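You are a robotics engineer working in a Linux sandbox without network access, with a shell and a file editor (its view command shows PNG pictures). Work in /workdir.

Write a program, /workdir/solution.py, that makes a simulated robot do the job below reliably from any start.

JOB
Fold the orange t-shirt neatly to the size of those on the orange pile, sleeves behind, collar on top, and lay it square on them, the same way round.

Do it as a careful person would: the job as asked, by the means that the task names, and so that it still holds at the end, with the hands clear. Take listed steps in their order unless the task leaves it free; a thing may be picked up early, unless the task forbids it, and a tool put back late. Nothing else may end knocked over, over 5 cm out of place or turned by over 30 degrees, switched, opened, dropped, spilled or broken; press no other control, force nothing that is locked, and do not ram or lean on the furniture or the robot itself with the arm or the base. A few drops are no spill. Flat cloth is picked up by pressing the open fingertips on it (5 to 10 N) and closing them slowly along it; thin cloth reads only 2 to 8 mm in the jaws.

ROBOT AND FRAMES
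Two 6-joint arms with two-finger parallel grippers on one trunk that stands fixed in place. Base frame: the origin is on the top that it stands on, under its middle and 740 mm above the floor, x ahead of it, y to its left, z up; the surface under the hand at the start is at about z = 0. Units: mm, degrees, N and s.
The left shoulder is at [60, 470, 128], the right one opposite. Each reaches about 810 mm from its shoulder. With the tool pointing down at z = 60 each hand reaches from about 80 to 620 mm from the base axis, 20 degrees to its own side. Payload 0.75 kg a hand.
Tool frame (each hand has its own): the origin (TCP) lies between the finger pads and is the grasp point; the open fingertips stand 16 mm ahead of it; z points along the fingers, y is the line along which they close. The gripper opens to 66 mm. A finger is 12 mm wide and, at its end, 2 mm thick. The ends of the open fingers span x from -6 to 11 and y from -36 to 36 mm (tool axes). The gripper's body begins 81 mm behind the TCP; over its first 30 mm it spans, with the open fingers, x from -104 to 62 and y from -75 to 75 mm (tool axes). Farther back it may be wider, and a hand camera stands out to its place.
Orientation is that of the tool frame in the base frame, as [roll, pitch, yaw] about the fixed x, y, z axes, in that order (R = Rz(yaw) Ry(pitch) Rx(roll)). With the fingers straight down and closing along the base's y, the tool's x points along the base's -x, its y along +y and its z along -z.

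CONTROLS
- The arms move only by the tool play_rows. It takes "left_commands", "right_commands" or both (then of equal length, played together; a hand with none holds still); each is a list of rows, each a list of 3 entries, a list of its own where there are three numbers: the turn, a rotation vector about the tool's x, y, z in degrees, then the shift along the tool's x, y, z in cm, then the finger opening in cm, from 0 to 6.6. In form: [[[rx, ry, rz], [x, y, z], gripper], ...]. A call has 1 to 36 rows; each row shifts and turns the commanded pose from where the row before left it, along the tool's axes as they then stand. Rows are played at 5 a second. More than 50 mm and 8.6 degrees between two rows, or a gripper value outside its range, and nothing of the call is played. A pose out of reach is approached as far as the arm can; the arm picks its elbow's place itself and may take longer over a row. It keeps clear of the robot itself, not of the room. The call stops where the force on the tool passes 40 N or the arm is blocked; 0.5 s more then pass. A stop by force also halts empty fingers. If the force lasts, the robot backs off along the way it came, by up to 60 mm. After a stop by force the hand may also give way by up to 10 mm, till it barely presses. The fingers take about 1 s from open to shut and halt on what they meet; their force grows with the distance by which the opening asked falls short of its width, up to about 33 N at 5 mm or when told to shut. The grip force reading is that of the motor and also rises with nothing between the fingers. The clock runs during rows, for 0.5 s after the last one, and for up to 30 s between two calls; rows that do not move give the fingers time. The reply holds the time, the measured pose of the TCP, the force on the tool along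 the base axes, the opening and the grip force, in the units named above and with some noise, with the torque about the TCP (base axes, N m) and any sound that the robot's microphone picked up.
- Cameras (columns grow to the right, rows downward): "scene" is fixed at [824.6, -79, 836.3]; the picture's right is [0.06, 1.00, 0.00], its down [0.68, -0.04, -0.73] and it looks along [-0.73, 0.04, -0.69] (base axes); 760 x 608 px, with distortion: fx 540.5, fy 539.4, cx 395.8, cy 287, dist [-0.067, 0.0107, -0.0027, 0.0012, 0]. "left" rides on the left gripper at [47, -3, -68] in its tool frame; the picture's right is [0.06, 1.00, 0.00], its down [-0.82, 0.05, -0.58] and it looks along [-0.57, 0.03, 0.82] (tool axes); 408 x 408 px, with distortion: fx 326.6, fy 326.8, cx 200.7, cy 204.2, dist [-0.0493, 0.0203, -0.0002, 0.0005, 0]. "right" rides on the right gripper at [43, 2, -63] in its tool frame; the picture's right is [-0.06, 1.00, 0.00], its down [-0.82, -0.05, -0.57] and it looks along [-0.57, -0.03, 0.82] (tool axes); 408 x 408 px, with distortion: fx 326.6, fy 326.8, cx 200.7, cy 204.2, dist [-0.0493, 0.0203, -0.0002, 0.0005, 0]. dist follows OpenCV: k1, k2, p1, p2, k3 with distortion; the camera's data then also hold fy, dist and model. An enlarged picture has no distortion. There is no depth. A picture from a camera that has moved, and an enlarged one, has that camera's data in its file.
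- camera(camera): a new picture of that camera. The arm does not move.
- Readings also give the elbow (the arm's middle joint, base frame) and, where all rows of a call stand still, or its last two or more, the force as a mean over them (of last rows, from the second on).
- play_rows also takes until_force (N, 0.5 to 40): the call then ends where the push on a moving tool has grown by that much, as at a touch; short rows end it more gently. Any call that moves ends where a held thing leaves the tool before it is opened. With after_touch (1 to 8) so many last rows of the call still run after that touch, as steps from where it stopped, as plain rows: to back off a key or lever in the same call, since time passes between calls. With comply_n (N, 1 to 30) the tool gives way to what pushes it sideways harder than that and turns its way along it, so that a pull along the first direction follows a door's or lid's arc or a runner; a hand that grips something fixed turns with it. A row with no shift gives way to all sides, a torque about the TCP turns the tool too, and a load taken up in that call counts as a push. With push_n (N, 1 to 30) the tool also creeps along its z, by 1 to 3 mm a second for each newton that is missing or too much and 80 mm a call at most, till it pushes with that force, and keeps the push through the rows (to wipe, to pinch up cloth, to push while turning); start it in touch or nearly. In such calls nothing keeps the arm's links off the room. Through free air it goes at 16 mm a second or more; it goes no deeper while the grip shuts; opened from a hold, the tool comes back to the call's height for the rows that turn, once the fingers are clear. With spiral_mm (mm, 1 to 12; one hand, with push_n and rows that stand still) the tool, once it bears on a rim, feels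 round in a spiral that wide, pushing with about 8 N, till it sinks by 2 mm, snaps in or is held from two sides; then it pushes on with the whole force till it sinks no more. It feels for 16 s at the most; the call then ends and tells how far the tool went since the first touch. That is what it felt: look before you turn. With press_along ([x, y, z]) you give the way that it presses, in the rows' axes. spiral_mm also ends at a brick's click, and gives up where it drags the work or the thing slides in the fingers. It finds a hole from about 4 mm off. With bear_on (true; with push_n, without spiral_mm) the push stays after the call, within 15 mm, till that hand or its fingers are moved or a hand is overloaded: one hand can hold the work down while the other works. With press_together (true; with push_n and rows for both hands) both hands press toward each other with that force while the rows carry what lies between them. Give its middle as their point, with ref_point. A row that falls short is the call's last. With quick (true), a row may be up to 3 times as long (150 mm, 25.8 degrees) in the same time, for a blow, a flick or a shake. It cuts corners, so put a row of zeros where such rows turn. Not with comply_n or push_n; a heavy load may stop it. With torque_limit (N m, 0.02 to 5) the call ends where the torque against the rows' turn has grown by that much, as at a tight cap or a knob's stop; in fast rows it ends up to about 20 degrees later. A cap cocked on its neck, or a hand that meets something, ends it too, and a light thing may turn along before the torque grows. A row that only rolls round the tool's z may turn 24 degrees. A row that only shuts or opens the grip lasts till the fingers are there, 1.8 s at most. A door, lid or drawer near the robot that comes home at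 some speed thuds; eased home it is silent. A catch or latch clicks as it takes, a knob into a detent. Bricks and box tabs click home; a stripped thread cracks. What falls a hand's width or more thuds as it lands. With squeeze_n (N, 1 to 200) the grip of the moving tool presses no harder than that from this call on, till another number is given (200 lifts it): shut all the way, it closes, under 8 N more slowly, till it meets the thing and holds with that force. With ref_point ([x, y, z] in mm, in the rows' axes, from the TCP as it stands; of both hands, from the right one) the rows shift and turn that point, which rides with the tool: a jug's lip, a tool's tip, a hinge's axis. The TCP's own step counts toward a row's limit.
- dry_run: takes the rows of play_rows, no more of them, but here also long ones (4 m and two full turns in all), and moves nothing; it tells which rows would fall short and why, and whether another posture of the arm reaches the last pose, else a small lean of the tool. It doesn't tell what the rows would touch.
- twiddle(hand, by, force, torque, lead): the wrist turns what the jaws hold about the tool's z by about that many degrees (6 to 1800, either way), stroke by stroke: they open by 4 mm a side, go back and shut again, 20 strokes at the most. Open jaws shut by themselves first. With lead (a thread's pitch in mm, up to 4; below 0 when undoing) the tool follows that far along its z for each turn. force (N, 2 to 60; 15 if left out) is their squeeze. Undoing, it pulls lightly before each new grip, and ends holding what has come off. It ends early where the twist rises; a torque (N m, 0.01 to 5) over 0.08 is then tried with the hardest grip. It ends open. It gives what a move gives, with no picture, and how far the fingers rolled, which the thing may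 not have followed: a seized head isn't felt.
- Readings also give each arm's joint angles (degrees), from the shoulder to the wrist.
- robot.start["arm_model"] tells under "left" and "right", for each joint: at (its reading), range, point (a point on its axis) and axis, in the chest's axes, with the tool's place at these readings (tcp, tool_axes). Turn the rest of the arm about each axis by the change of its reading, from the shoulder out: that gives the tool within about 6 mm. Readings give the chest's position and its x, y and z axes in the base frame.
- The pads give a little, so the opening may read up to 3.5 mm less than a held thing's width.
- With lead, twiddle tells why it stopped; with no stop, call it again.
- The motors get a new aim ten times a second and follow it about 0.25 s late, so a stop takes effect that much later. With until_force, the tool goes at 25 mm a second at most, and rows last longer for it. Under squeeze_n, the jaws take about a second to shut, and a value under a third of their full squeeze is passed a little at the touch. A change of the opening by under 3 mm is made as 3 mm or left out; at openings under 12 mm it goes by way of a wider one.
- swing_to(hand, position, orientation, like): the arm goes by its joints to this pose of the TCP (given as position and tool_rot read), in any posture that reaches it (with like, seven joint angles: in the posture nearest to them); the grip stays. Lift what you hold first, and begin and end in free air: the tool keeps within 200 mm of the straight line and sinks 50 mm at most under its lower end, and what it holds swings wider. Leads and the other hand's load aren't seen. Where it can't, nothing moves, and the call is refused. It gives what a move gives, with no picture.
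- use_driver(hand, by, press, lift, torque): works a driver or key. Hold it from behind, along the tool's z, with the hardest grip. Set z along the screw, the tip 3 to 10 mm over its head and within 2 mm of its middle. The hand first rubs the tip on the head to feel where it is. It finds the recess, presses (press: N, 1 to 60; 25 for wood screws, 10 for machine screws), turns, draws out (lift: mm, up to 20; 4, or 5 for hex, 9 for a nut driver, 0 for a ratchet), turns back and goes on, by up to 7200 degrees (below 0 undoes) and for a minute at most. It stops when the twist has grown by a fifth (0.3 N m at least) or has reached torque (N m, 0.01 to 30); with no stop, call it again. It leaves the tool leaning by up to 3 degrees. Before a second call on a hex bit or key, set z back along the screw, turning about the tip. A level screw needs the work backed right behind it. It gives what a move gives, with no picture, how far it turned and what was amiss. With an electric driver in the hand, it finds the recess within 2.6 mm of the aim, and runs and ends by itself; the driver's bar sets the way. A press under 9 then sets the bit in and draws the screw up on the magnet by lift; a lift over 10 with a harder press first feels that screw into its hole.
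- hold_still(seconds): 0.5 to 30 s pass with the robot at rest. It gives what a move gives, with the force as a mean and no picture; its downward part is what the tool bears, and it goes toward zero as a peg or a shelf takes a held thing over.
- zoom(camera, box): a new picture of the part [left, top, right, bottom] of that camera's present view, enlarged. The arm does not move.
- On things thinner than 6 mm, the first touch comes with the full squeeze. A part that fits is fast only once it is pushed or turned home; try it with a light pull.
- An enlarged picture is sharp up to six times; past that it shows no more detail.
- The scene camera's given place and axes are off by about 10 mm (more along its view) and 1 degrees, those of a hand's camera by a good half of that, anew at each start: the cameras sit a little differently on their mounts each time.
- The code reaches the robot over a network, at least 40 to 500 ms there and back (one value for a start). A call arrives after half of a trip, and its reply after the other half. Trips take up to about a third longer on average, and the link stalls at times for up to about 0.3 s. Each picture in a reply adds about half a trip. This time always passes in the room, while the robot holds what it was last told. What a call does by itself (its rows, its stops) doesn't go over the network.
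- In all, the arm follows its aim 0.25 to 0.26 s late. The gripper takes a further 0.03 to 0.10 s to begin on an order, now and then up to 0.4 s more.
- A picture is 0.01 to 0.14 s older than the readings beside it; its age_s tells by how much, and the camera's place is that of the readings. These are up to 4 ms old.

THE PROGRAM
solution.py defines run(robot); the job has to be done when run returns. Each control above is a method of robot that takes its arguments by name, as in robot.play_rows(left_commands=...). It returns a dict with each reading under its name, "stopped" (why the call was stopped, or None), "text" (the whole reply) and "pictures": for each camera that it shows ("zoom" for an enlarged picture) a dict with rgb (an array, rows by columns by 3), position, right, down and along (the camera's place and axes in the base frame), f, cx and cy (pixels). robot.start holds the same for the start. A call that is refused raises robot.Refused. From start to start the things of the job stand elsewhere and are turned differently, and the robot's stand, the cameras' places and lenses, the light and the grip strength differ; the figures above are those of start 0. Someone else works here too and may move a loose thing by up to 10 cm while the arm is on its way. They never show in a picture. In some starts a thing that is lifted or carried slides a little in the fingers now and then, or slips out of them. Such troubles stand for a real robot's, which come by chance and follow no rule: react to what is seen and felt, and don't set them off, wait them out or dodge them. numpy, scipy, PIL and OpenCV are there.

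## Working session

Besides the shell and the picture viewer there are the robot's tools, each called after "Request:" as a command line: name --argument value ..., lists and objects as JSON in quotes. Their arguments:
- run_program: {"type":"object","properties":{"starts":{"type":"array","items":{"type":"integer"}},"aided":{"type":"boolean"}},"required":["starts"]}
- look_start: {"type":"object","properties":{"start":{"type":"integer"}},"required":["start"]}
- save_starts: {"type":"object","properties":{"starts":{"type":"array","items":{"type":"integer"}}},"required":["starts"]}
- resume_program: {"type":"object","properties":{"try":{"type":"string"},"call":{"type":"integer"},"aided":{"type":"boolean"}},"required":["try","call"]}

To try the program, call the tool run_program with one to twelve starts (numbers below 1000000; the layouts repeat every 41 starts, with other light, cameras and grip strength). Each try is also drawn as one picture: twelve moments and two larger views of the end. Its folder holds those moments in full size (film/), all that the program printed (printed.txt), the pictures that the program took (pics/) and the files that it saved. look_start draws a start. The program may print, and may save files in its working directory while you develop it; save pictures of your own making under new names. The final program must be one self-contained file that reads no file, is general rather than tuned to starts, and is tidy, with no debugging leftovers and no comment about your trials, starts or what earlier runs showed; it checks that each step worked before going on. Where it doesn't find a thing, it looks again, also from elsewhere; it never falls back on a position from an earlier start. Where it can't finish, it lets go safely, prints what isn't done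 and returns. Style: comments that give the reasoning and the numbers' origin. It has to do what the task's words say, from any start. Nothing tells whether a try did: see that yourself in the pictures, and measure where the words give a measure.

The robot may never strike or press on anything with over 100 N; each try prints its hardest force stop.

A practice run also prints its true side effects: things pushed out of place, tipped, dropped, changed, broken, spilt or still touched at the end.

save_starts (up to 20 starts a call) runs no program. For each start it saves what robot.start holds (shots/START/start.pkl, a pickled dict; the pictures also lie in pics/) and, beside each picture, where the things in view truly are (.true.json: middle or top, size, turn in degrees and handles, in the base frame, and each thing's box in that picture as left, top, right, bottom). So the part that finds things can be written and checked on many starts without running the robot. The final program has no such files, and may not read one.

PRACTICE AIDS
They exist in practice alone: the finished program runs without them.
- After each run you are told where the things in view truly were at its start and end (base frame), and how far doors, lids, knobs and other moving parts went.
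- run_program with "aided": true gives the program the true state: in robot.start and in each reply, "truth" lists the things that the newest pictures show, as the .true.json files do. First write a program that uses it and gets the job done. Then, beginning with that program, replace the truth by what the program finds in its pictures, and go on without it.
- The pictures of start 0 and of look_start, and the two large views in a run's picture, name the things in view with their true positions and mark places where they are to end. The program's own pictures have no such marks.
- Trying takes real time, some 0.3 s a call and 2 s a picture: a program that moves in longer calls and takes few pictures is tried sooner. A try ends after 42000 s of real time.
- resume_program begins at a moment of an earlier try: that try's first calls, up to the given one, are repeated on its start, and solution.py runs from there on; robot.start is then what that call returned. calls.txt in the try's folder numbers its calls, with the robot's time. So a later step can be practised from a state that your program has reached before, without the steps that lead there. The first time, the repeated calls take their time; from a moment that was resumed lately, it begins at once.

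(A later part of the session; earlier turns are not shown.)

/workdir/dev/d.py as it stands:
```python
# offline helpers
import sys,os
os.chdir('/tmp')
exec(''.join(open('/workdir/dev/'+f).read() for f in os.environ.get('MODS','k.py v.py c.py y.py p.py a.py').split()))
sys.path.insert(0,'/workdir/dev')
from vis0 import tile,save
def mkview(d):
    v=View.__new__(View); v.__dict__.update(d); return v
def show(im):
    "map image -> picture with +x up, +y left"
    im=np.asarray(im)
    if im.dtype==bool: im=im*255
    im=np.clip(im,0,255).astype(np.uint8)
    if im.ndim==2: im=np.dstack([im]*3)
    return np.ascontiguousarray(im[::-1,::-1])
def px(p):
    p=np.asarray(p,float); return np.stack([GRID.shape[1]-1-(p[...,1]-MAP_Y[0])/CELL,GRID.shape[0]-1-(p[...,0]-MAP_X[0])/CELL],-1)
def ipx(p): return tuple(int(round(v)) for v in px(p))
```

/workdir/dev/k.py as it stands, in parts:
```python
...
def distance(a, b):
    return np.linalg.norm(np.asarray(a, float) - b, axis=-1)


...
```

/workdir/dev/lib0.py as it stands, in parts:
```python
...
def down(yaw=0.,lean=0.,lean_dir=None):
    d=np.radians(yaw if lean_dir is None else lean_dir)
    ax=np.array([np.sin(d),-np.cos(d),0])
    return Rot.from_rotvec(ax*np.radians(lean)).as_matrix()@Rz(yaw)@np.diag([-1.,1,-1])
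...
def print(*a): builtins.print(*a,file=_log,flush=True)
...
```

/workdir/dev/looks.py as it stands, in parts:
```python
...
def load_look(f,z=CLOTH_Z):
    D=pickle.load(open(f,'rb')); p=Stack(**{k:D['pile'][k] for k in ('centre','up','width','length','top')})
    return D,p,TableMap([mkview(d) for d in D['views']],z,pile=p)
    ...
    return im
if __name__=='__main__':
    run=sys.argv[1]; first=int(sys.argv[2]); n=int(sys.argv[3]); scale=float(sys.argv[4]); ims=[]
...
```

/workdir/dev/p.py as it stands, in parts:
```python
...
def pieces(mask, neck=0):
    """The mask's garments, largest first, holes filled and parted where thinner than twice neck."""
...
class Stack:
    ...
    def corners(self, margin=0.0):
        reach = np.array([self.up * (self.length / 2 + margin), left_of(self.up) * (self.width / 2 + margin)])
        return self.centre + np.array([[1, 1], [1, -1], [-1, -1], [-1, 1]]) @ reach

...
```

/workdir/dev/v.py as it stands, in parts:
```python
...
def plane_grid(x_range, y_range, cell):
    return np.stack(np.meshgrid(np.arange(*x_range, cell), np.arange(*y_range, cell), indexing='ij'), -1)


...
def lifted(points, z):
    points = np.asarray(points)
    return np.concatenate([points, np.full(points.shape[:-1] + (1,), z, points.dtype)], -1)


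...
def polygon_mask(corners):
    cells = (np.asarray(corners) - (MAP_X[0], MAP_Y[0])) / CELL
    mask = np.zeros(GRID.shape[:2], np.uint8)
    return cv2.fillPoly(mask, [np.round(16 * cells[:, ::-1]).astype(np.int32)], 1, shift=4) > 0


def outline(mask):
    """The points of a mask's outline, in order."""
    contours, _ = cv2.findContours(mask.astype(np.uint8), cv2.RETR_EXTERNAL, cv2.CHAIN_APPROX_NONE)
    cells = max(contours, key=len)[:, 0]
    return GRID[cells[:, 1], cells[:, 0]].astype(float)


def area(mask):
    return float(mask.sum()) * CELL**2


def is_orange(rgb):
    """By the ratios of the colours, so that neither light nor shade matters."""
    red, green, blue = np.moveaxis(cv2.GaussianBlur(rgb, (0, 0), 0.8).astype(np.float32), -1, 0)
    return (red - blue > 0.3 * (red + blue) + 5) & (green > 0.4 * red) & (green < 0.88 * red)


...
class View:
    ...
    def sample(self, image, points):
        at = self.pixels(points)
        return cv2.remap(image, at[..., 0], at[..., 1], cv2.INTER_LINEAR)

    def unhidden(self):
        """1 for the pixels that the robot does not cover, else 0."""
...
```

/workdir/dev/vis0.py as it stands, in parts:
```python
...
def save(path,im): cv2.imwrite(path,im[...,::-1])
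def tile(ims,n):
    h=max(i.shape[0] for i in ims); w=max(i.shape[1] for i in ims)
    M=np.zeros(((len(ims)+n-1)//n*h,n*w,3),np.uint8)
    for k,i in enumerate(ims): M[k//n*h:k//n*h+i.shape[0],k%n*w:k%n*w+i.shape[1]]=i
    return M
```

Request:
run_program --starts '[0,8,11,33,1,2,18,21,17,12,19,6]' --aided true

```text
start 0: the program ran to its end; ended at 319 s after 147 calls; force stops 0; side effects: none; picture: runs/010_start0/film.png
truly, at the start (base frame, mm): orange t-shirt middle [172.0, 59.0, 28.0], its own corners (two of the hem, then the upper outer ends) [[111.0, 81.0, 2.0], [133.0, -8.0, 2.0], [161.0, -37.0, 1.0], [134.0, 144.0, 1.0]], the middle of its top edge [270.0, 31.0, 2.0], 20% lying open; folded orange t-shirt middle [106.0, -209.0, 31.0], turned -59.0 degrees; folded orange t-shirt middle [108.0, -220.0, 10.0], turned -62.0 degrees
truly, at the end (base frame, mm): orange t-shirt middle [407.0, 266.0, 14.0], its own corners (two of the hem, then the upper outer ends) [[341.0, 81.0, 2.0], [360.0, 152.0, 1.0], [538.0, 347.0, 3.0], [338.0, 204.0, 36.0]], the middle of its top edge [522.0, 390.0, 29.0], 33% lying open; folded orange t-shirt middle [106.0, -209.0, 31.0], turned -59.0 degrees; folded orange t-shirt middle [108.0, -220.0, 10.0], turned -62.0 degrees

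start 8: the program ran to its end; ended at 379 s after 161 calls; force stops 0; side effects: none; picture: runs/010_start8/film.png
truly, at the start (base frame, mm): orange t-shirt middle [238.0, -16.0, 28.0], its own corners (two of the hem, then the upper outer ends) [[301.0, -33.0, 2.0], [272.0, 54.0, 2.0], [241.0, 81.0, 1.0], [283.0, -98.0, 1.0]], the middle of its top edge [138.0, 3.0, 2.0], 20% lying open; folded orange t-shirt middle [309.0, 410.0, 31.0], turned 102.0 degrees; folded orange t-shirt middle [307.0, 412.0, 10.0], turned 99.0 degrees
truly, at the end (base frame, mm): orange t-shirt middle [198.0, 1.0, 12.0], its own corners (two of the hem, then the upper outer ends) [[197.0, -258.0, 5.0], [319.0, -80.0, 2.0], [148.0, 210.0, 5.0], [299.0, 28.0, 3.0]], the middle of its top edge [166.0, 156.0, 1.0], 40% lying open; folded orange t-shirt middle [309.0, 410.0, 31.0], turned 102.0 degrees; folded orange t-shirt middle [307.0, 412.0, 10.0], turned 99.0 degrees

start 11: the program ran to its end; ended at 303 s after 150 calls; force stops 0; side effects: none; picture: runs/010_start11/film.png
truly, at the start (base frame, mm): orange t-shirt middle [423.0, -30.0, 28.0], its own corners (two of the hem, then the upper outer ends) [[484.0, -54.0, 2.0], [464.0, 36.0, 2.0], [437.0, 66.0, 1.0], [459.0, -116.0, 1.0]], the middle of its top edge [326.0, 0.0, 2.0], 21% lying open; folded orange t-shirt middle [316.0, 475.0, 31.0], turned 63.0 degrees; folded orange t-shirt middle [323.0, 476.0, 10.0], turned 61.0 degrees
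truly, at the end (base frame, mm): orange t-shirt middle [423.0, -3.0, 7.0], its own corners (two of the hem, then the upper outer ends) [[205.0, -148.0, 3.0], [264.0, 152.0, 2.0], [518.0, 235.0, 20.0], [496.0, -236.0, 15.0]], the middle of its top edge [424.0, 11.0, 17.0], 67% lying open

start 33: the program ran to its end; ended at 315 s after 142 calls; force stops 0; side effects: none; picture: runs/010_start33/film.png
truly, at the start (base frame, mm): orange t-shirt middle [105.0, 179.0, 28.0], its own corners (two of the hem, then the upper outer ends) [[42.0, 196.0, 2.0], [71.0, 109.0, 2.0], [102.0, 82.0, 1.0], [60.0, 261.0, 1.0]], the middle of its top edge [205.0, 160.0, 2.0], 21% lying open; folded orange t-shirt middle [180.0, -186.0, 31.0], turned -78.0 degrees; folded orange t-shirt middle [182.0, -188.0, 10.0], turned -81.0 degrees
truly, at the end (base frame, mm): orange t-shirt middle [390.0, 174.0, 14.0], its own corners (two of the hem, then the upper outer ends) [[599.0, 303.0, 27.0], [411.0, 157.0, 36.0], [203.0, 83.0, 2.0], [415.0, 194.0, 1.0]], the middle of its top edge [296.0, 86.0, 10.0], 35% lying open; folded orange t-shirt middle [180.0, -186.0, 31.0], turned -78.0 degrees; folded orange t-shirt middle [182.0, -188.0, 10.0], turned -81.0 degrees

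start 1: the program ran to its end; ended at 359 s after 170 calls; force stops 0; side effects: none; picture: runs/010_start1/film.png
truly, at the start (base frame, mm): orange t-shirt middle [427.0, 47.0, 28.0], its own corners (two of the hem, then the upper outer ends) [[492.0, 49.0, 2.0], [438.0, 124.0, 2.0], [401.0, 140.0, 1.0], [494.0, -18.0, 1.0]], the middle of its top edge [325.0, 36.0, 2.0], 21% lying open; folded orange t-shirt middle [314.0, 391.0, 31.0], turned 84.0 degrees; folded orange t-shirt middle [316.0, 404.0, 10.0], turned 81.0 degrees
truly, at the end (base frame, mm): orange t-shirt middle [282.0, -267.0, 23.0], its own corners (two of the hem, then the upper outer ends) [[355.0, -134.0, 6.0], [233.0, -268.0, 2.0], [229.0, -317.0, 11.0], [312.0, -230.0, 10.0]], the middle of its top edge [213.0, -212.0, 13.0], 24% lying open

start 2: the program ran to its end; ended at 317 s after 160 calls; force stops 0; side effects: none; picture: runs/010_start2/film.png
truly, at the start (base frame, mm): orange t-shirt middle [366.0, -32.0, 28.0], its own corners (two of the hem, then the upper outer ends) [[424.0, -62.0, 2.0], [413.0, 29.0, 2.0], [388.0, 62.0, 1.0], [393.0, -121.0, 1.0]], the middle of its top edge [272.0, 7.0, 2.0], 20% lying open; folded orange t-shirt middle [310.0, 346.0, 31.0], turned 61.0 degrees; folded orange t-shirt middle [317.0, 348.0, 10.0], turned 59.0 degrees
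truly, at the end (base frame, mm): orange t-shirt middle [377.0, -167.0, 15.0], its own corners (two of the hem, then the upper outer ends) [[479.0, -408.0, 2.0], [356.0, -162.0, 48.0], [309.0, 55.0, 12.0], [440.0, -124.0, 23.0]], the middle of its top edge [351.0, -25.0, 6.0], 30% lying open; folded orange t-shirt middle [310.0, 346.0, 31.0], turned 61.0 degrees; folded orange t-shirt middle [317.0, 348.0, 10.0], turned 59.0 degrees

start 18: the program ran to its end; ended at 436 s after 190 calls; force stops 0; side effects: none; picture: runs/010_start18/film.png
truly, at the start (base frame, mm): orange t-shirt middle [292.0, 37.0, 28.0], its own corners (two of the hem, then the upper outer ends) [[343.0, -4.0, 2.0], [352.0, 87.0, 2.0], [335.0, 124.0, 1.0], [299.0, -56.0, 1.0]], the middle of its top edge [209.0, 96.0, 2.0], 21% lying open; folded orange t-shirt middle [330.0, 406.0, 31.0], turned 88.0 degrees; folded orange t-shirt middle [332.0, 416.0, 10.0], turned 85.0 degrees
truly, at the end (base frame, mm): orange t-shirt middle [365.0, -2.0, 7.0], its own corners (two of the hem, then the upper outer ends) [[278.0, -58.0, 13.0], [481.0, -252.0, 15.0], [162.0, -110.0, 4.0], [470.0, 251.0, 18.0]], the middle of its top edge [260.0, 132.0, 2.0], 66% lying open; folded orange t-shirt middle [330.0, 406.0, 31.0], turned 88.0 degrees; folded orange t-shirt middle [332.0, 416.0, 10.0], turned 85.0 degrees

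start 21: the program ran to its end; ended at 287 s after 151 calls; force stops 0; side effects: none; picture: runs/010_start21/film.png
truly, at the start (base frame, mm): orange t-shirt middle [334.0, 33.0, 28.0], its own corners (two of the hem, then the upper outer ends) [[399.0, 24.0, 2.0], [359.0, 107.0, 2.0], [325.0, 130.0, 1.0], [389.0, -42.0, 1.0]], the middle of its top edge [233.0, 40.0, 2.0], 21% lying open; folded orange t-shirt middle [373.0, 440.0, 31.0], turned 87.0 degrees; folded orange t-shirt middle [375.0, 452.0, 10.0], turned 84.0 degrees
truly, at the end (base frame, mm): orange t-shirt middle [437.0, 32.0, 8.0], its own corners (two of the hem, then the upper outer ends) [[526.0, -243.0, 2.0], [333.0, -33.0, 2.0], [500.0, 271.0, 6.0], [291.0, -51.0, 1.0]], the middle of its top edge [376.0, 178.0, 2.0], 56% lying open; folded orange t-shirt middle [373.0, 440.0, 31.0], turned 87.0 degrees; folded orange t-shirt middle [375.0, 452.0, 10.0], turned 84.0 degrees

start 17: the program ran to its end; ended at 331 s after 158 calls; force stops 0; side effects: none; picture: runs/010_start17/film.png
truly, at the start (base frame, mm): orange t-shirt middle [365.0, -132.0, 28.0], its own corners (two of the hem, then the upper outer ends) [[416.0, -173.0, 2.0], [425.0, -82.0, 2.0], [408.0, -45.0, 1.0], [373.0, -225.0, 1.0]], the middle of its top edge [282.0, -73.0, 2.0], 20% lying open; folded orange t-shirt middle [305.0, 309.0, 31.0], turned 116.0 degrees; folded orange t-shirt middle [303.0, 320.0, 10.0], turned 113.0 degrees
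truly, at the end (base frame, mm): orange t-shirt middle [351.0, -172.0, 11.0], its own corners (two of the hem, then the upper outer ends) [[446.0, -441.0, 16.0], [402.0, -142.0, 16.0], [263.0, 28.0, 8.0], [334.0, -114.0, 24.0]], the middle of its top edge [298.0, -30.0, 7.0], 35% lying open; folded orange t-shirt middle [305.0, 309.0, 31.0], turned 116.0 degrees; folded orange t-shirt middle [303.0, 320.0, 10.0], turned 113.0 degrees

start 12: the program ran to its end; ended at 306 s after 148 calls; force stops 0; side effects: none; picture: runs/010_start12/film.png
truly, at the start (base frame, mm): orange t-shirt middle [110.0, 155.0, 28.0], its own corners (two of the hem, then the upper outer ends) [[46.0, 170.0, 2.0], [79.0, 84.0, 2.0], [110.0, 58.0, 1.0], [62.0, 235.0, 1.0]], the middle of its top edge [210.0, 139.0, 2.0], 21% lying open; folded orange t-shirt middle [191.0, -237.0, 31.0], turned -120.0 degrees; folded orange t-shirt middle [183.0, -239.0, 10.0], turned -123.0 degrees
truly, at the end (base frame, mm): orange t-shirt middle [430.0, -163.0, 17.0], its own corners (two of the hem, then the upper outer ends) [[532.0, -170.0, 2.0], [521.0, -391.0, 2.0], [463.0, -79.0, 7.0], [422.0, -55.0, 1.0]], the middle of its top edge [404.0, -7.0, 2.0], 39% lying open; folded orange t-shirt middle [191.0, -237.0, 31.0], turned -120.0 degrees

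start 19: the program ran to its end; ended at 309 s after 136 calls; force stops 0; side effects: none; picture: runs/010_start19/film.png
truly, at the start (base frame, mm): orange t-shirt middle [113.0, 195.0, 28.0], its own corners (two of the hem, then the upper outer ends) [[48.0, 186.0, 2.0], [110.0, 117.0, 2.0], [149.0, 105.0, 1.0], [40.0, 252.0, 1.0]], the middle of its top edge [213.0, 217.0, 2.0], 20% lying open; folded orange t-shirt middle [148.0, -205.0, 31.0], turned -62.0 degrees; folded orange t-shirt middle [150.0, -216.0, 10.0], turned -65.0 degrees
truly, at the end (base frame, mm): orange t-shirt middle [408.0, 179.0, 18.0], its own corners (two of the hem, then the upper outer ends) [[406.0, 237.0, 14.0], [585.0, 329.0, 5.0], [377.0, 224.0, 1.0], [392.0, 50.0, 1.0]], the middle of its top edge [278.0, 146.0, 2.0], 37% lying open; folded orange t-shirt middle [148.0, -205.0, 31.0], turned -62.0 degrees; folded orange t-shirt middle [150.0, -216.0, 10.0], turned -65.0 degrees

start 6: the program ran to its end; ended at 342 s after 154 calls; force stops 0; side effects: none; picture: runs/010_start6/film.png
truly, at the start (base frame, mm): orange t-shirt middle [91.0, 171.0, 28.0], its own corners (two of the hem, then the upper outer ends) [[38.0, 210.0, 2.0], [35.0, 118.0, 2.0], [54.0, 82.0, 1.0], [78.0, 264.0, 1.0]], the middle of its top edge [178.0, 118.0, 2.0], 21% lying open; folded orange t-shirt middle [161.0, -274.0, 31.0], turned -107.0 degrees; folded orange t-shirt middle [157.0, -281.0, 10.0], turned -110.0 degrees
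truly, at the end (base frame, mm): orange t-shirt middle [441.0, 175.0, 15.0], its own corners (two of the hem, then the upper outer ends) [[402.0, 259.0, 2.0], [508.0, 419.0, 18.0], [428.0, 211.0, 1.0], [354.0, -6.0, 2.0]], the middle of its top edge [422.0, 50.0, 3.0], 42% lying open; folded orange t-shirt middle [161.0, -274.0, 31.0], turned -107.0 degrees; folded orange t-shirt middle [157.0, -281.0, 10.0], turned -110.0 degrees
```

```bash
cd /workdir/dev; for d in ../runs/010_*; do echo $d $(grep -h -E "^cwd" $d/log.txt | awk '{print $NF}') $(grep -h -E "^length" $d/log.txt | awk '{printf "%d ",$2}') $(grep -c BLOCKED $d/log.txt) $(grep -h -o "real [0-9]*" $d/log.txt | awk '{s+=$2} END {print s}'); done; grep -h -E "BLOCKED" ../runs/010_*/log.txt | cut -c1-120; grep -h cwd ../runs/010_start0/log.txt; python looks.py 010 2 6 0.8 0 8 11 33 1 2
```

```text
../runs/010_start0 True 347 462 434 431 1 1899
../runs/010_start1 False 378 474 487 1 2285
../runs/010_start11 False 384 511 0 1922
../runs/010_start12 True 389 439 456 458 0 2012
../runs/010_start17 False 430 505 2 1882
../runs/010_start18 True 450 437 478 504 1 2387
../runs/010_start19 False 243 412 408 443 2 1467
../runs/010_start2 True 386 501 2 1881
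../runs/010_start21 False 399 520 1 1721
../runs/010_start33 False 375 475 434 476 0 1879
../runs/010_start6 True 394 415 454 470 0 2108
../runs/010_start8 True 396 482 1 1989
BLOCKED stopped in row 10 (left hand): the held thing left the tool; the commanded pose is now the measured one
BLOCKED stopped in row 12 (left hand): the held thing left the tool; the commanded pose is now the measured one
BLOCKED stopped in row 9 (right hand): the held thing left the tool; the commanded pose is now the measured one
BLOCKED stopped in row 8 (right hand): the held thing left the tool; the commanded pose is now the measured one
BLOCKED stopped in row 7 (left hand): the held thing left the tool; the commanded pose is now the measured one
BLOCKED stopped in row 6 (left hand): the held thing left the tool; the commanded pose is now the measured one
BLOCKED stopped in row 10 (left hand): the held thing left the tool; the commanded pose is now the measured one
BLOCKED stopped in row 6 (left hand): the held thing left the tool; the commanded pose is now the measured one
BLOCKED stopped in row 6 (left hand): the held thing left the tool; the commanded pose is now the measured one
BLOCKED stopped in row 10 (right hand): the held thing left the tool; the commanded pose is now the measured one
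BLOCKED stopped in row 8 (left hand): the held thing left the tool; the commanded pose is now the measured one
cwd /workdir/runs/010_start0 shaking True
```

View /tmp/a.png

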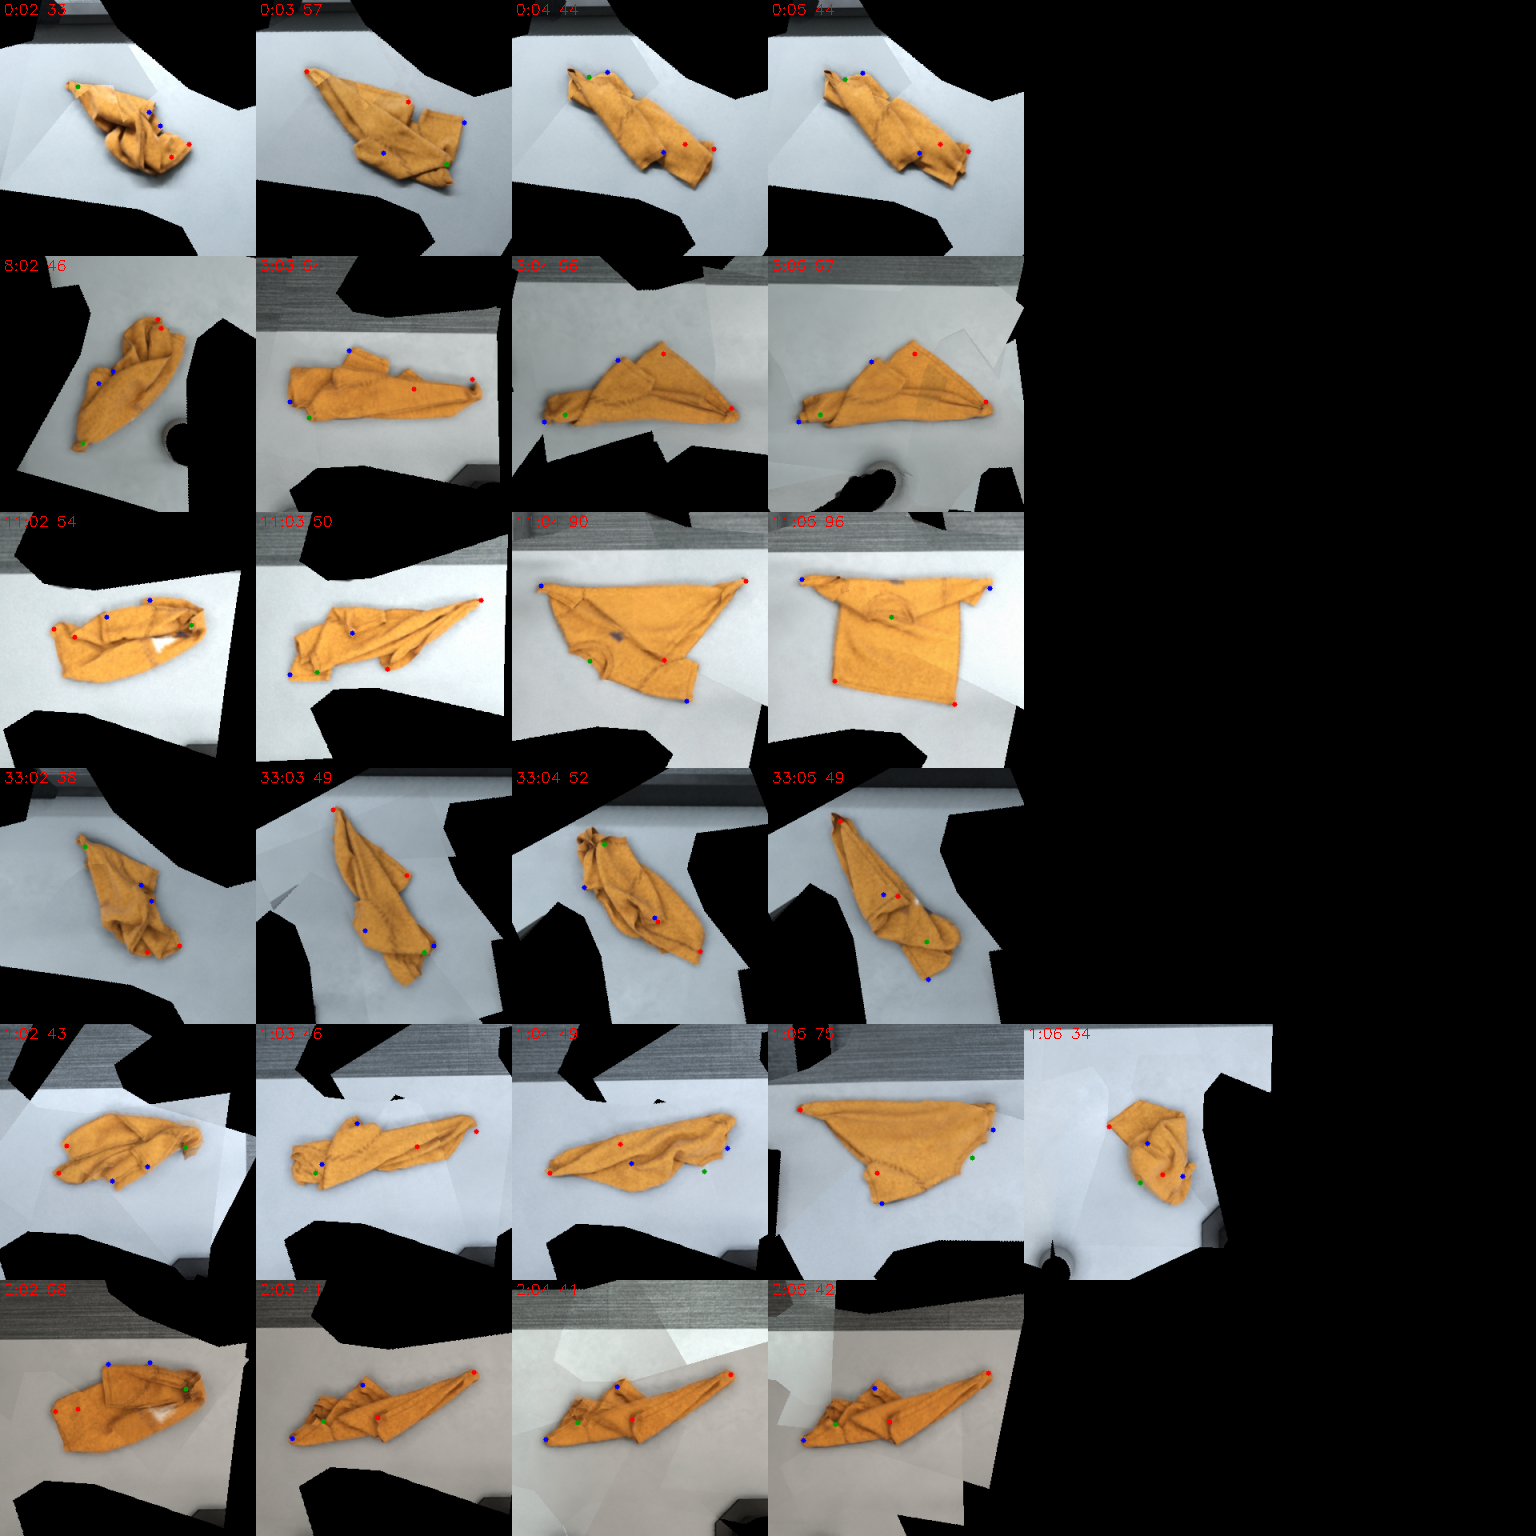

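```bash
cd /workdir/dev; python looks.py 010 2 6 0.8 18 21 17 12 19 6; grep -B3 -A1 TROUBLE ../runs/010_start{2,17,19,21}/log.txt | cut -c20-250
```

```text
log.txt-  play t=243.4 rows 29 sim 6.5 real 4 r tip [ 460.2 -388.8   88.9] err [0.5 4.2 3.9] F [1.3 0.8 3.1] w 43.5/0
log.txt-  play t=244.5 rows 2 sim 1.1 real 3 l tip [306.1  36.   33.5] err [-0.3 -3.6  5.7] F [ 0.7 -1.   3. ] w 43.9/0 r tip [ 460.8 -389.1   30.1] err [1.1 3.9 2.1] F [1.2 0.6 2.4] w 43.5/0
log.txt-  play t=247.1 rows 14 sim 2.6 real 38 l tip [307.9  39.3   0.4] err [ 1.5 -4.2  9.9] F [ 0.2 -0.8  1.9] w 34.3/0 r tip [ 457.7 -392.8    0.6] err [-0.7  4.1  6.6] F [-2.3 -0.5  0. ] w 32.3/0
log.txt:TROUBLE stopped in row 6 (left hand): the held thing left the tool; the commanded pose is now the measured one None
log.txt-BLOCKED stopped in row 6 (left hand): the held thing left the tool; the commanded pose is now the measured one

log.txt-  play t=289.4 rows 18 sim 4.3 real 3 r tip [ 464.6 -394.7   89.9] err [2.5 2.  4.9] F [0.1 0.2 2.9] w 43.9/0
log.txt-  play t=290.5 rows 2 sim 1.1 real 3 l tip [310.1  27.9  33.5] err [ 1.5 -3.8  5.6] F [ 0.1 -0.3  2.2] w 43.9/0 r tip [ 464.1 -394.1   33.2] err [2.1 2.7 5.2] F [1.9 0.3 2.1] w 43.9/0
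log.txt-  play t=293.2 rows 14 sim 2.7 real 46 l tip [310.   32.5   0.2] err [ 2.8 -3.1  9.8] F [-1.5  1.2  0.9] w 34.3/0 r tip [ 465.2 -395.2    2.5] err [ 5.2  4.2 11.6] F [0.5 0.6 3.6] w 34.0/1
log.txt:TROUBLE stopped in row 6 (left hand): the held thing left the tool; the commanded pose is now the measured one None
log.txt-BLOCKED stopped in row 6 (left hand): the held thing left the tool; the commanded pose is now the measured one

/log.txt-  play t=256.2 rows 11 sim 2.8 real 2 r tip [ 429.5 -421.8   82.3] err [-0.9  4.4 -2.8] F [7.7 1.5 0. ] w 43.5/0
/log.txt-  play t=257.4 rows 2 sim 1.2 real 1 l tip [260.5   2.4  34.2] err [-2.5 -1.9  6.3] F [ 0.5 -1.4  2.2] w 43.9/0 r tip [ 432.6 -422.9   32.7] err [2.1 3.4 4.7] F [ 1.4 -0.5  2.1] w 43.5/0
/log.txt-  play t=266.6 rows 14 sim 9.2 real 122 l tip [269.5   0.9   3.2] err [ 3.7 -5.  13.3] F [ 1.  -4.5  3.5] w 19.3/0 r tip [ 427.1 -426.6    5. ] err [-1.2  2.6 13.4] F [-0.2 -0.4  0.5] w 19.1/1
/log.txt:TROUBLE stopped in row 9 (right hand): the held thing left the tool; the commanded pose is now the measured one None
/log.txt-BLOCKED stopped in row 9 (right hand): the held thing left the tool; the commanded pose is now the measured one

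/log.txt-  play t=302.3 rows 16 sim 3.9 real 2 r tip [ 434.7 -427.8   81.9] err [ 2.2 -0.4 -3.1] F [ 6.8  1.5 -0.8] w 43.9/0
/log.txt-  play t=303.4 rows 2 sim 1.1 real 3 l tip [378.5 -17.7  30.1] err [2.5 3.1 2. ] F [-7.4 10.9 -0.8] w 43.9/0 r tip [ 433.8 -428.2   31.5] err [ 1.2 -0.9  3.5] F [ 0.6 -0.1  2.7] w 43.9/0
/log.txt-  play t=307.5 rows 14 sim 4.1 real 82 l tip [373.4 -28.7   6.3] err [-0.4 -4.9 12.1] F [ 1.3 -1.9  4.1] w 24.2/0 r tip [ 431.1 -428.4    4.7] err [-0.2 -2.1 12. ] F [1.9 0.7 1.6] w 24.2/0
/log.txt:TROUBLE stopped in row 8 (right hand): the held thing left the tool; the commanded pose is now the measured one None
/log.txt-BLOCKED stopped in row 8 (right hand): the held thing left the tool; the commanded pose is now the measured one

/log.txt-  play t=184.5 rows 8 sim 2.9 real 3 l tip [209.4 206.7  84.8] err [-1.7  0.6 -0.3] F [ 2.3 -5.9 -0.2] w 44.0/0
/log.txt-  play t=185.7 rows 2 sim 1.2 real 10 l tip [211.7 205.8  30.4] err [ 0.3 -0.1  2.4] F [ 0.5 -0.1  2.9] w 44.0/0
/log.txt-  play t=188.7 rows 14 sim 3.0 real 99 l tip [214.9 204.1   3. ] err [ 3.9 -1.6  9.3] F [ 0.9 -2.3  4.3] w 34.9/0
/log.txt:TROUBLE stopped in row 6 (left hand): the held thing left the tool; the commanded pose is now the measured one None
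/log.txt-BLOCKED stopped in row 6 (left hand): the held thing left the tool; the commanded pose is now the measured one

/log.txt-  play t=250.3 rows 22 sim 5.8 real 4 l tip [218.7 190.4  81.7] err [ 1.4 -2.4 -3.4] F [ 3.5 -4.9  0.1] w 43.5/0
/log.txt-  play t=251.4 rows 2 sim 1.1 real 1 l tip [219.  188.1  32.7] err [ 1.7 -4.4  4.8] F [1.  0.  2.7] w 43.5/0
/log.txt-  play t=255.7 rows 14 sim 4.3 real 64 l tip [220.6 192.9   3. ] err [ 4.8 -4.  11.7] F [ 0.8 -1.1  4.7] w 11.9/2
/log.txt:TROUBLE stopped in row 10 (left hand): the held thing left the tool; the commanded pose is now the measured one None
/log.txt-BLOCKED stopped in row 10 (left hand): the held thing left the tool; the commanded pose is now the measured one

/log.txt-  play t=214.9 rows 26 sim 5.8 real 4 r tip [ 488.3 -394.3   87.3] err [1.6 3.1 2.3] F [ 0.2 -0.2  3.1] w 44.0/0
/log.txt-  play t=215.9 rows 2 sim 1.0 real 1 l tip [346.7  56.   34.1] err [ 2.1 -3.2  6.1] F [ 0.6 -1.6  2.1] w 44.0/0 r tip [ 487.7 -394.7   29.6] err [1.  2.7 1.7] F [1.7 1.1 2.7] w 44.0/0
/log.txt-  play t=220.0 rows 14 sim 4.1 real 57 l tip [341.1  53.4   3.9] err [-1.5 -9.  13.9] F [-2.   1.3  3.3] w 13.0/1 r tip [ 485.  -396.3    1.8] err [-0.6  4.2  7.3] F [-1.2  0.4  0.7] w 11.8/0
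/log.txt:TROUBLE stopped in row 10 (right hand): the held thing left the tool; the commanded pose is now the measured one None
/log.txt-BLOCKED stopped in row 10 (right hand): the held thing left the tool; the commanded pose is now the measured one
```

View /tmp/a.png

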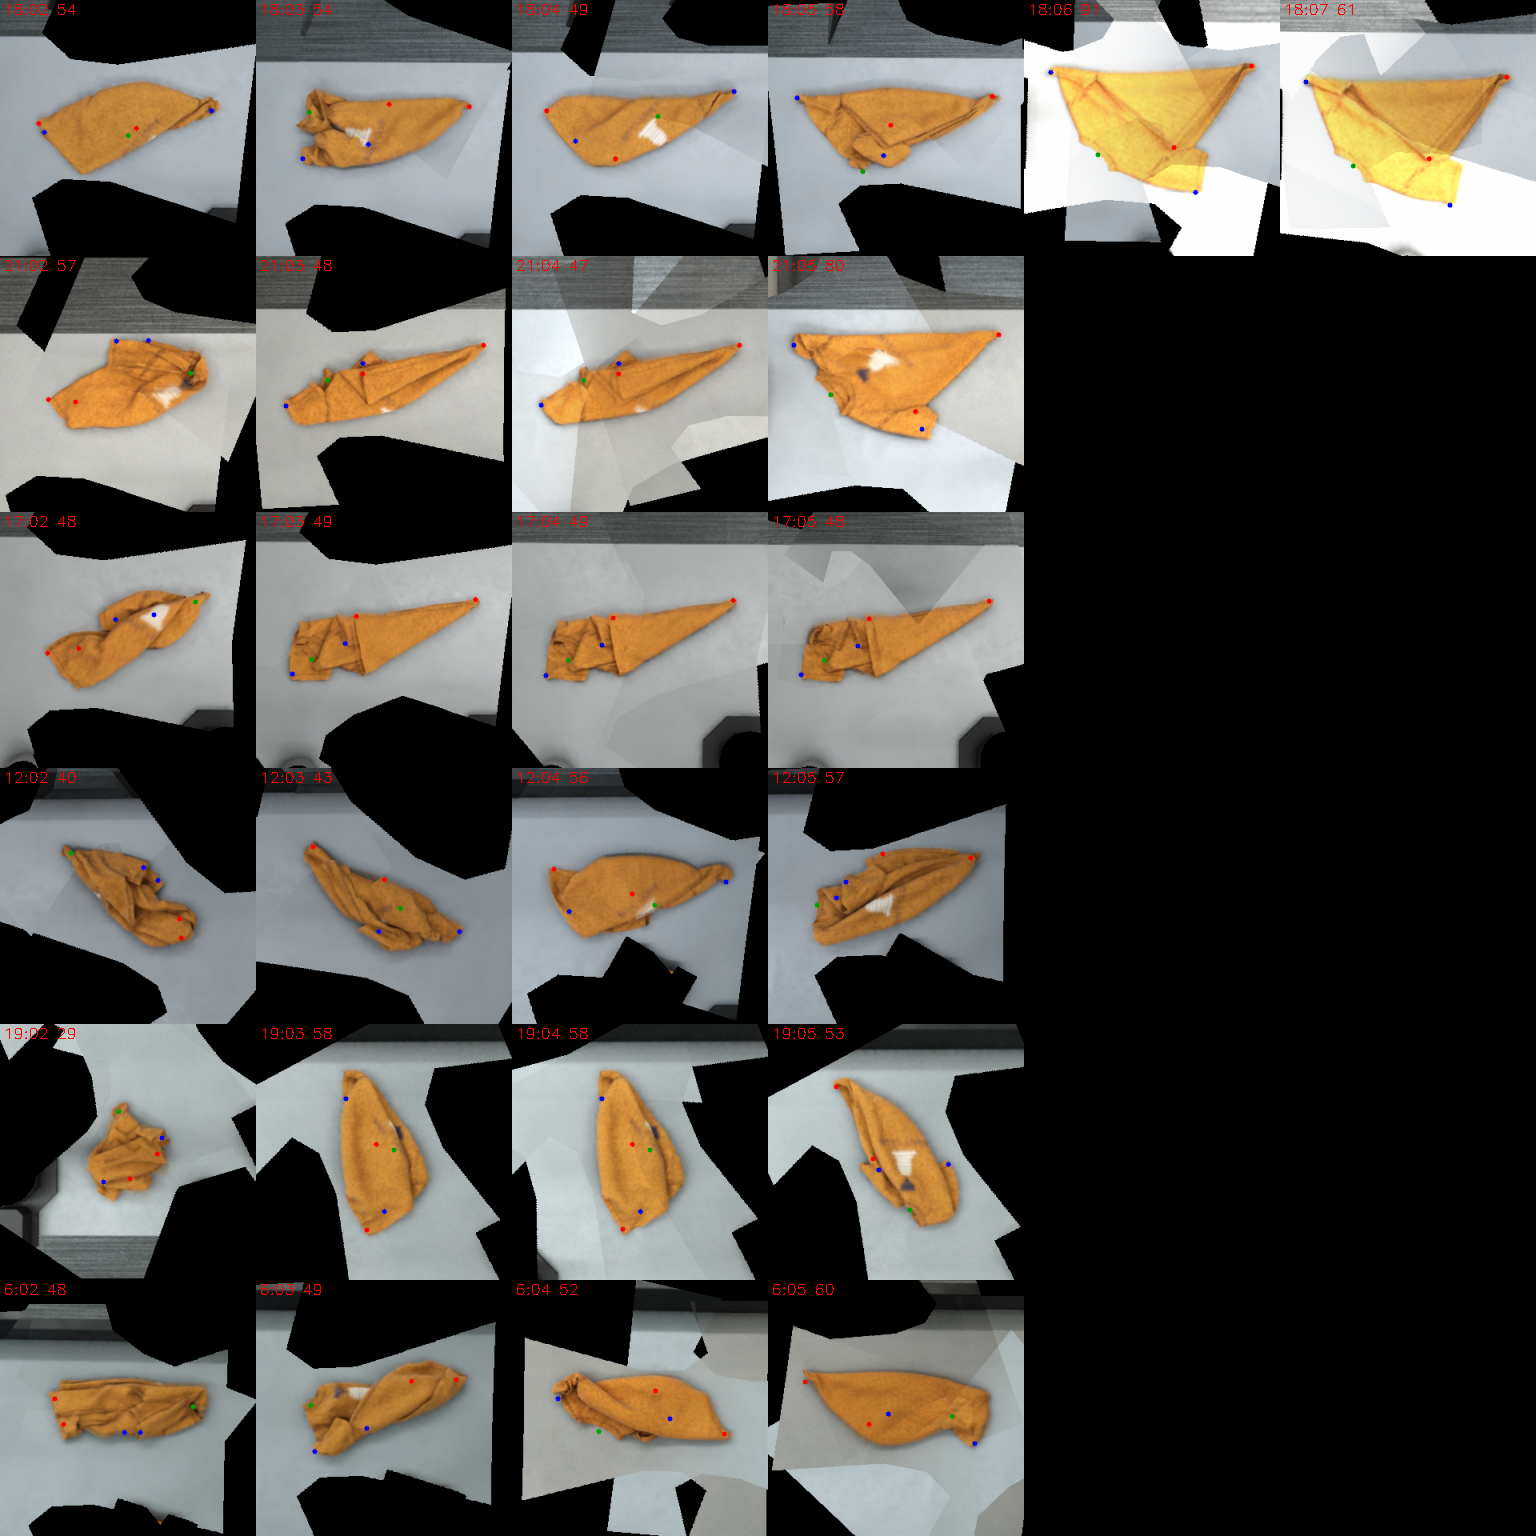

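```bash
cd /workdir/dev
cat > ../solution.py <<'EOF'
import time, os
def run(robot):
    f = open('log.txt', 'a')
    print(os.getcwd(), time.time(), list(robot.start.keys()), file=f, flush=True)
    robot.hold_still(seconds=20)
    print(time.time(), file=f, flush=True)
EOF
tail -5 ../runs/010_start11/calls.txt
```

```text
146 298.7 s play_rows
147 298.8 s camera
148 301.6 s play_rows
149 302.4 s play_rows
150 302.6 s camera
```

Request:
resume_program --try "008_start0" --call 12

```text
start 0: the program ran to its end; ended at 42 s after 1 calls; force stops 0; side effects: none; picture: runs/011_start0/film.png
truly, at the start (base frame, mm): orange t-shirt middle [172.0, 59.0, 28.0], its own corners (two of the hem, then the upper outer ends) [[111.0, 81.0, 2.0], [133.0, -8.0, 2.0], [161.0, -37.0, 1.0], [134.0, 144.0, 1.0]], the middle of its top edge [270.0, 31.0, 2.0], 20% lying open; folded orange t-shirt middle [106.0, -209.0, 31.0], turned -59.0 degrees; folded orange t-shirt middle [108.0, -220.0, 10.0], turned -62.0 degrees
truly, at the end (base frame, mm): orange t-shirt middle [172.0, 59.0, 28.0], its own corners (two of the hem, then the upper outer ends) [[111.0, 81.0, 2.0], [133.0, -8.0, 2.0], [161.0, -37.0, 1.0], [134.0, 144.0, 1.0]], the middle of its top edge [270.0, 31.0, 2.0], 20% lying open
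```

Request:
resume_program --try "008_start5" --call 12

```text
start 5: the program ran to its end; ended at 37 s after 1 calls; force stops 0; side effects: none; picture: runs/012_start5/film.png
truly, at the start (base frame, mm): orange t-shirt middle [332.0, -153.0, 28.0], its own corners (two of the hem, then the upper outer ends) [[397.0, -155.0, 2.0], [348.0, -78.0, 2.0], [312.0, -59.0, 1.0], [395.0, -222.0, 1.0]], the middle of its top edge [230.0, -158.0, 2.0], 21% lying open; folded orange t-shirt middle [225.0, 249.0, 31.0], turned 93.0 degrees; folded orange t-shirt middle [224.0, 256.0, 10.0], turned 90.0 degrees
truly, at the end (base frame, mm): orange t-shirt middle [332.0, -153.0, 28.0], its own corners (two of the hem, then the upper outer ends) [[397.0, -155.0, 2.0], [348.0, -78.0, 2.0], [312.0, -59.0, 1.0], [395.0, -222.0, 1.0]], the middle of its top edge [230.0, -158.0, 2.0], 21% lying open
```

```bash
cd /workdir; ls runs | tail -3; cat runs/01[1-9]*/log.txt | cut -c1-400
```

```text
010_start8
011_start0
012_start5
/workdir/runs/011_start0 1798817250.372121 ['stopped', 'text', 'clock', 'left_position', 'left_tool_rot', 'left_force', 'left_wrist_torque', 'left_width', 'left_finger_force', 'left_joint angles', 'left_elbow', 'right_position', 'right_tool_rot', 'right_force', 'right_wrist_torque', 'right_width', 'right_finger_force', 'right_joint angles', 'right_elbow', 'chest position', 'chest axes', 'taken', '
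1798817262.0756521
/workdir/runs/012_start5 1798817293.7917624 ['stopped', 'text', 'clock', 'left_position', 'left_tool_rot', 'left_force', 'left_wrist_torque', 'left_width', 'left_finger_force', 'left_joint angles', 'left_elbow', 'right_position', 'right_tool_rot', 'right_force', 'right_wrist_torque', 'right_width', 'right_finger_force', 'right_joint angles', 'right_elbow', 'chest position', 'chest axes', 'taken', 
1798817305.4930117
```

```bash
cd /workdir/dev; python - <<'EOF'
s=open('/workdir/dev/v.py').read()
s=s.replace("(red - blue > 0.3 * (red + blue) + 5) & (green > 0.4 * red) & (green < 0.88 * red)","(red - blue > 0.25 * (red + blue) + 5) & (green > 0.4 * red) & (green < np.where(red > 235, 256, 0.88 * red))")
s=s.replace('"""By the ratios of the colours, so that neither light nor shade matters."""','"""By the ratios of the colours, so that neither light nor shade matters. Overexposed, it turns yellow."""')
open('/workdir/dev/v.py','w').write(s)
exec(open('/workdir/dev/looks.py').read().split("if __name__")[0])
ims=[]
for st,k in ((11,4),(11,5),(18,6),(21,5)):
    D,p,T=load_look(f'/workdir/runs/010_start{st}/look{k:02d}.pkl')
    m=pieces(T.orange&~polygon_mask(p.corners(14)))[0]; o=outline(m); c=(o.min(0)+o.max(0))/2
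    G=lifted(plane_grid((c[0]-220,c[0]+220),(c[1]-300,c[1]+300),.75),3.)
    S=0;W=0
    for v in T.views:
        w=(v.sample(v.unhidden().astype(np.float32),G)>.99)*(v.position[2]/distance(G,v.position))**16/distance(G,v.position)**4*1e10
        S=S+w[...,None]*v.sample(v.rgb,G); W=W+w
    im=show(S/np.maximum(W,1e-12)[...,None]).copy()
    for q in o[::3]: cv2.circle(im,(int((c[1]+300-q[1])/.75),int((c[0]+220-q[0])/.75)),1,(0,0,255),-1)
    ims.append(im); print(st,k,area(m),[t for t in D['truth'] if 'neck' in t][0])
save('/tmp/a.png',tile(ims,2))
EOF
```

```text
11 4 90940.0 {'name': 'orange t-shirt', 'centre': [403.0, -5.0, 7.0], 'corners': [[332.0, 178.0, 3.0], [209.0, -124.0, 8.0], [511.0, -263.0, 18.0], [498.0, 251.0, 16.0]], 'top_z': 28.0, 'own_corners': [[511.0, -263.0, 18.0], [312.0, -57.0, 17.0], [498.0, 251.0, 16.0], [209.0, -113.0, 8.0]], 'lies_open': 0.63, 'neck': [310.0, 128.0, 2.0]}
11 5 97052.0 {'name': 'orange t-shirt', 'centre': [423.0, -3.0, 7.0], 'corners': [[205.0, -148.0, 3.0], [515.0, -242.0, 19.0], [526.0, 227.0, 10.0], [260.0, 153.0, 11.0]], 'top_z': 29.0, 'own_corners': [[205.0, -148.0, 3.0], [264.0, 152.0, 2.0], [518.0, 235.0, 20.0], [496.0, -236.0, 15.0]], 'lies_open': 0.67, 'neck': [424.0, 11.0, 17.0]}
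18 6 96220.0 {'name': 'orange t-shirt', 'centre': [365.0, -2.0, 7.0], 'corners': [[287.0, 180.0, 2.0], [165.0, -123.0, 5.0], [481.0, -257.0, 4.0], [472.0, 246.0, 14.0]], 'top_z': 32.0, 'own_corners': [[278.0, -58.0, 14.0], [481.0, -252.0, 15.0], [165.0, -112.0, 5.0], [466.0, 250.0, 22.0]], 'lies_open': 0.66, 'neck': [260.0, 132.0, 2.0]}
21 5 81164.0 {'name': 'orange t-shirt', 'centre': [437.0, 32.0, 8.0], 'corners': [[326.0, 155.0, 9.0], [265.0, -68.0, 9.0], [533.0, -237.0, 9.0], [528.0, 260.0, 18.0]], 'top_z': 36.0, 'own_corners': [[526.0, -243.0, 2.0], [333.0, -33.0, 2.0], [500.0, 271.0, 6.0], [291.0, -51.0, 1.0]], 'lies_open': 0.56, 'neck': [376.0, 178.0, 2.0]}
```

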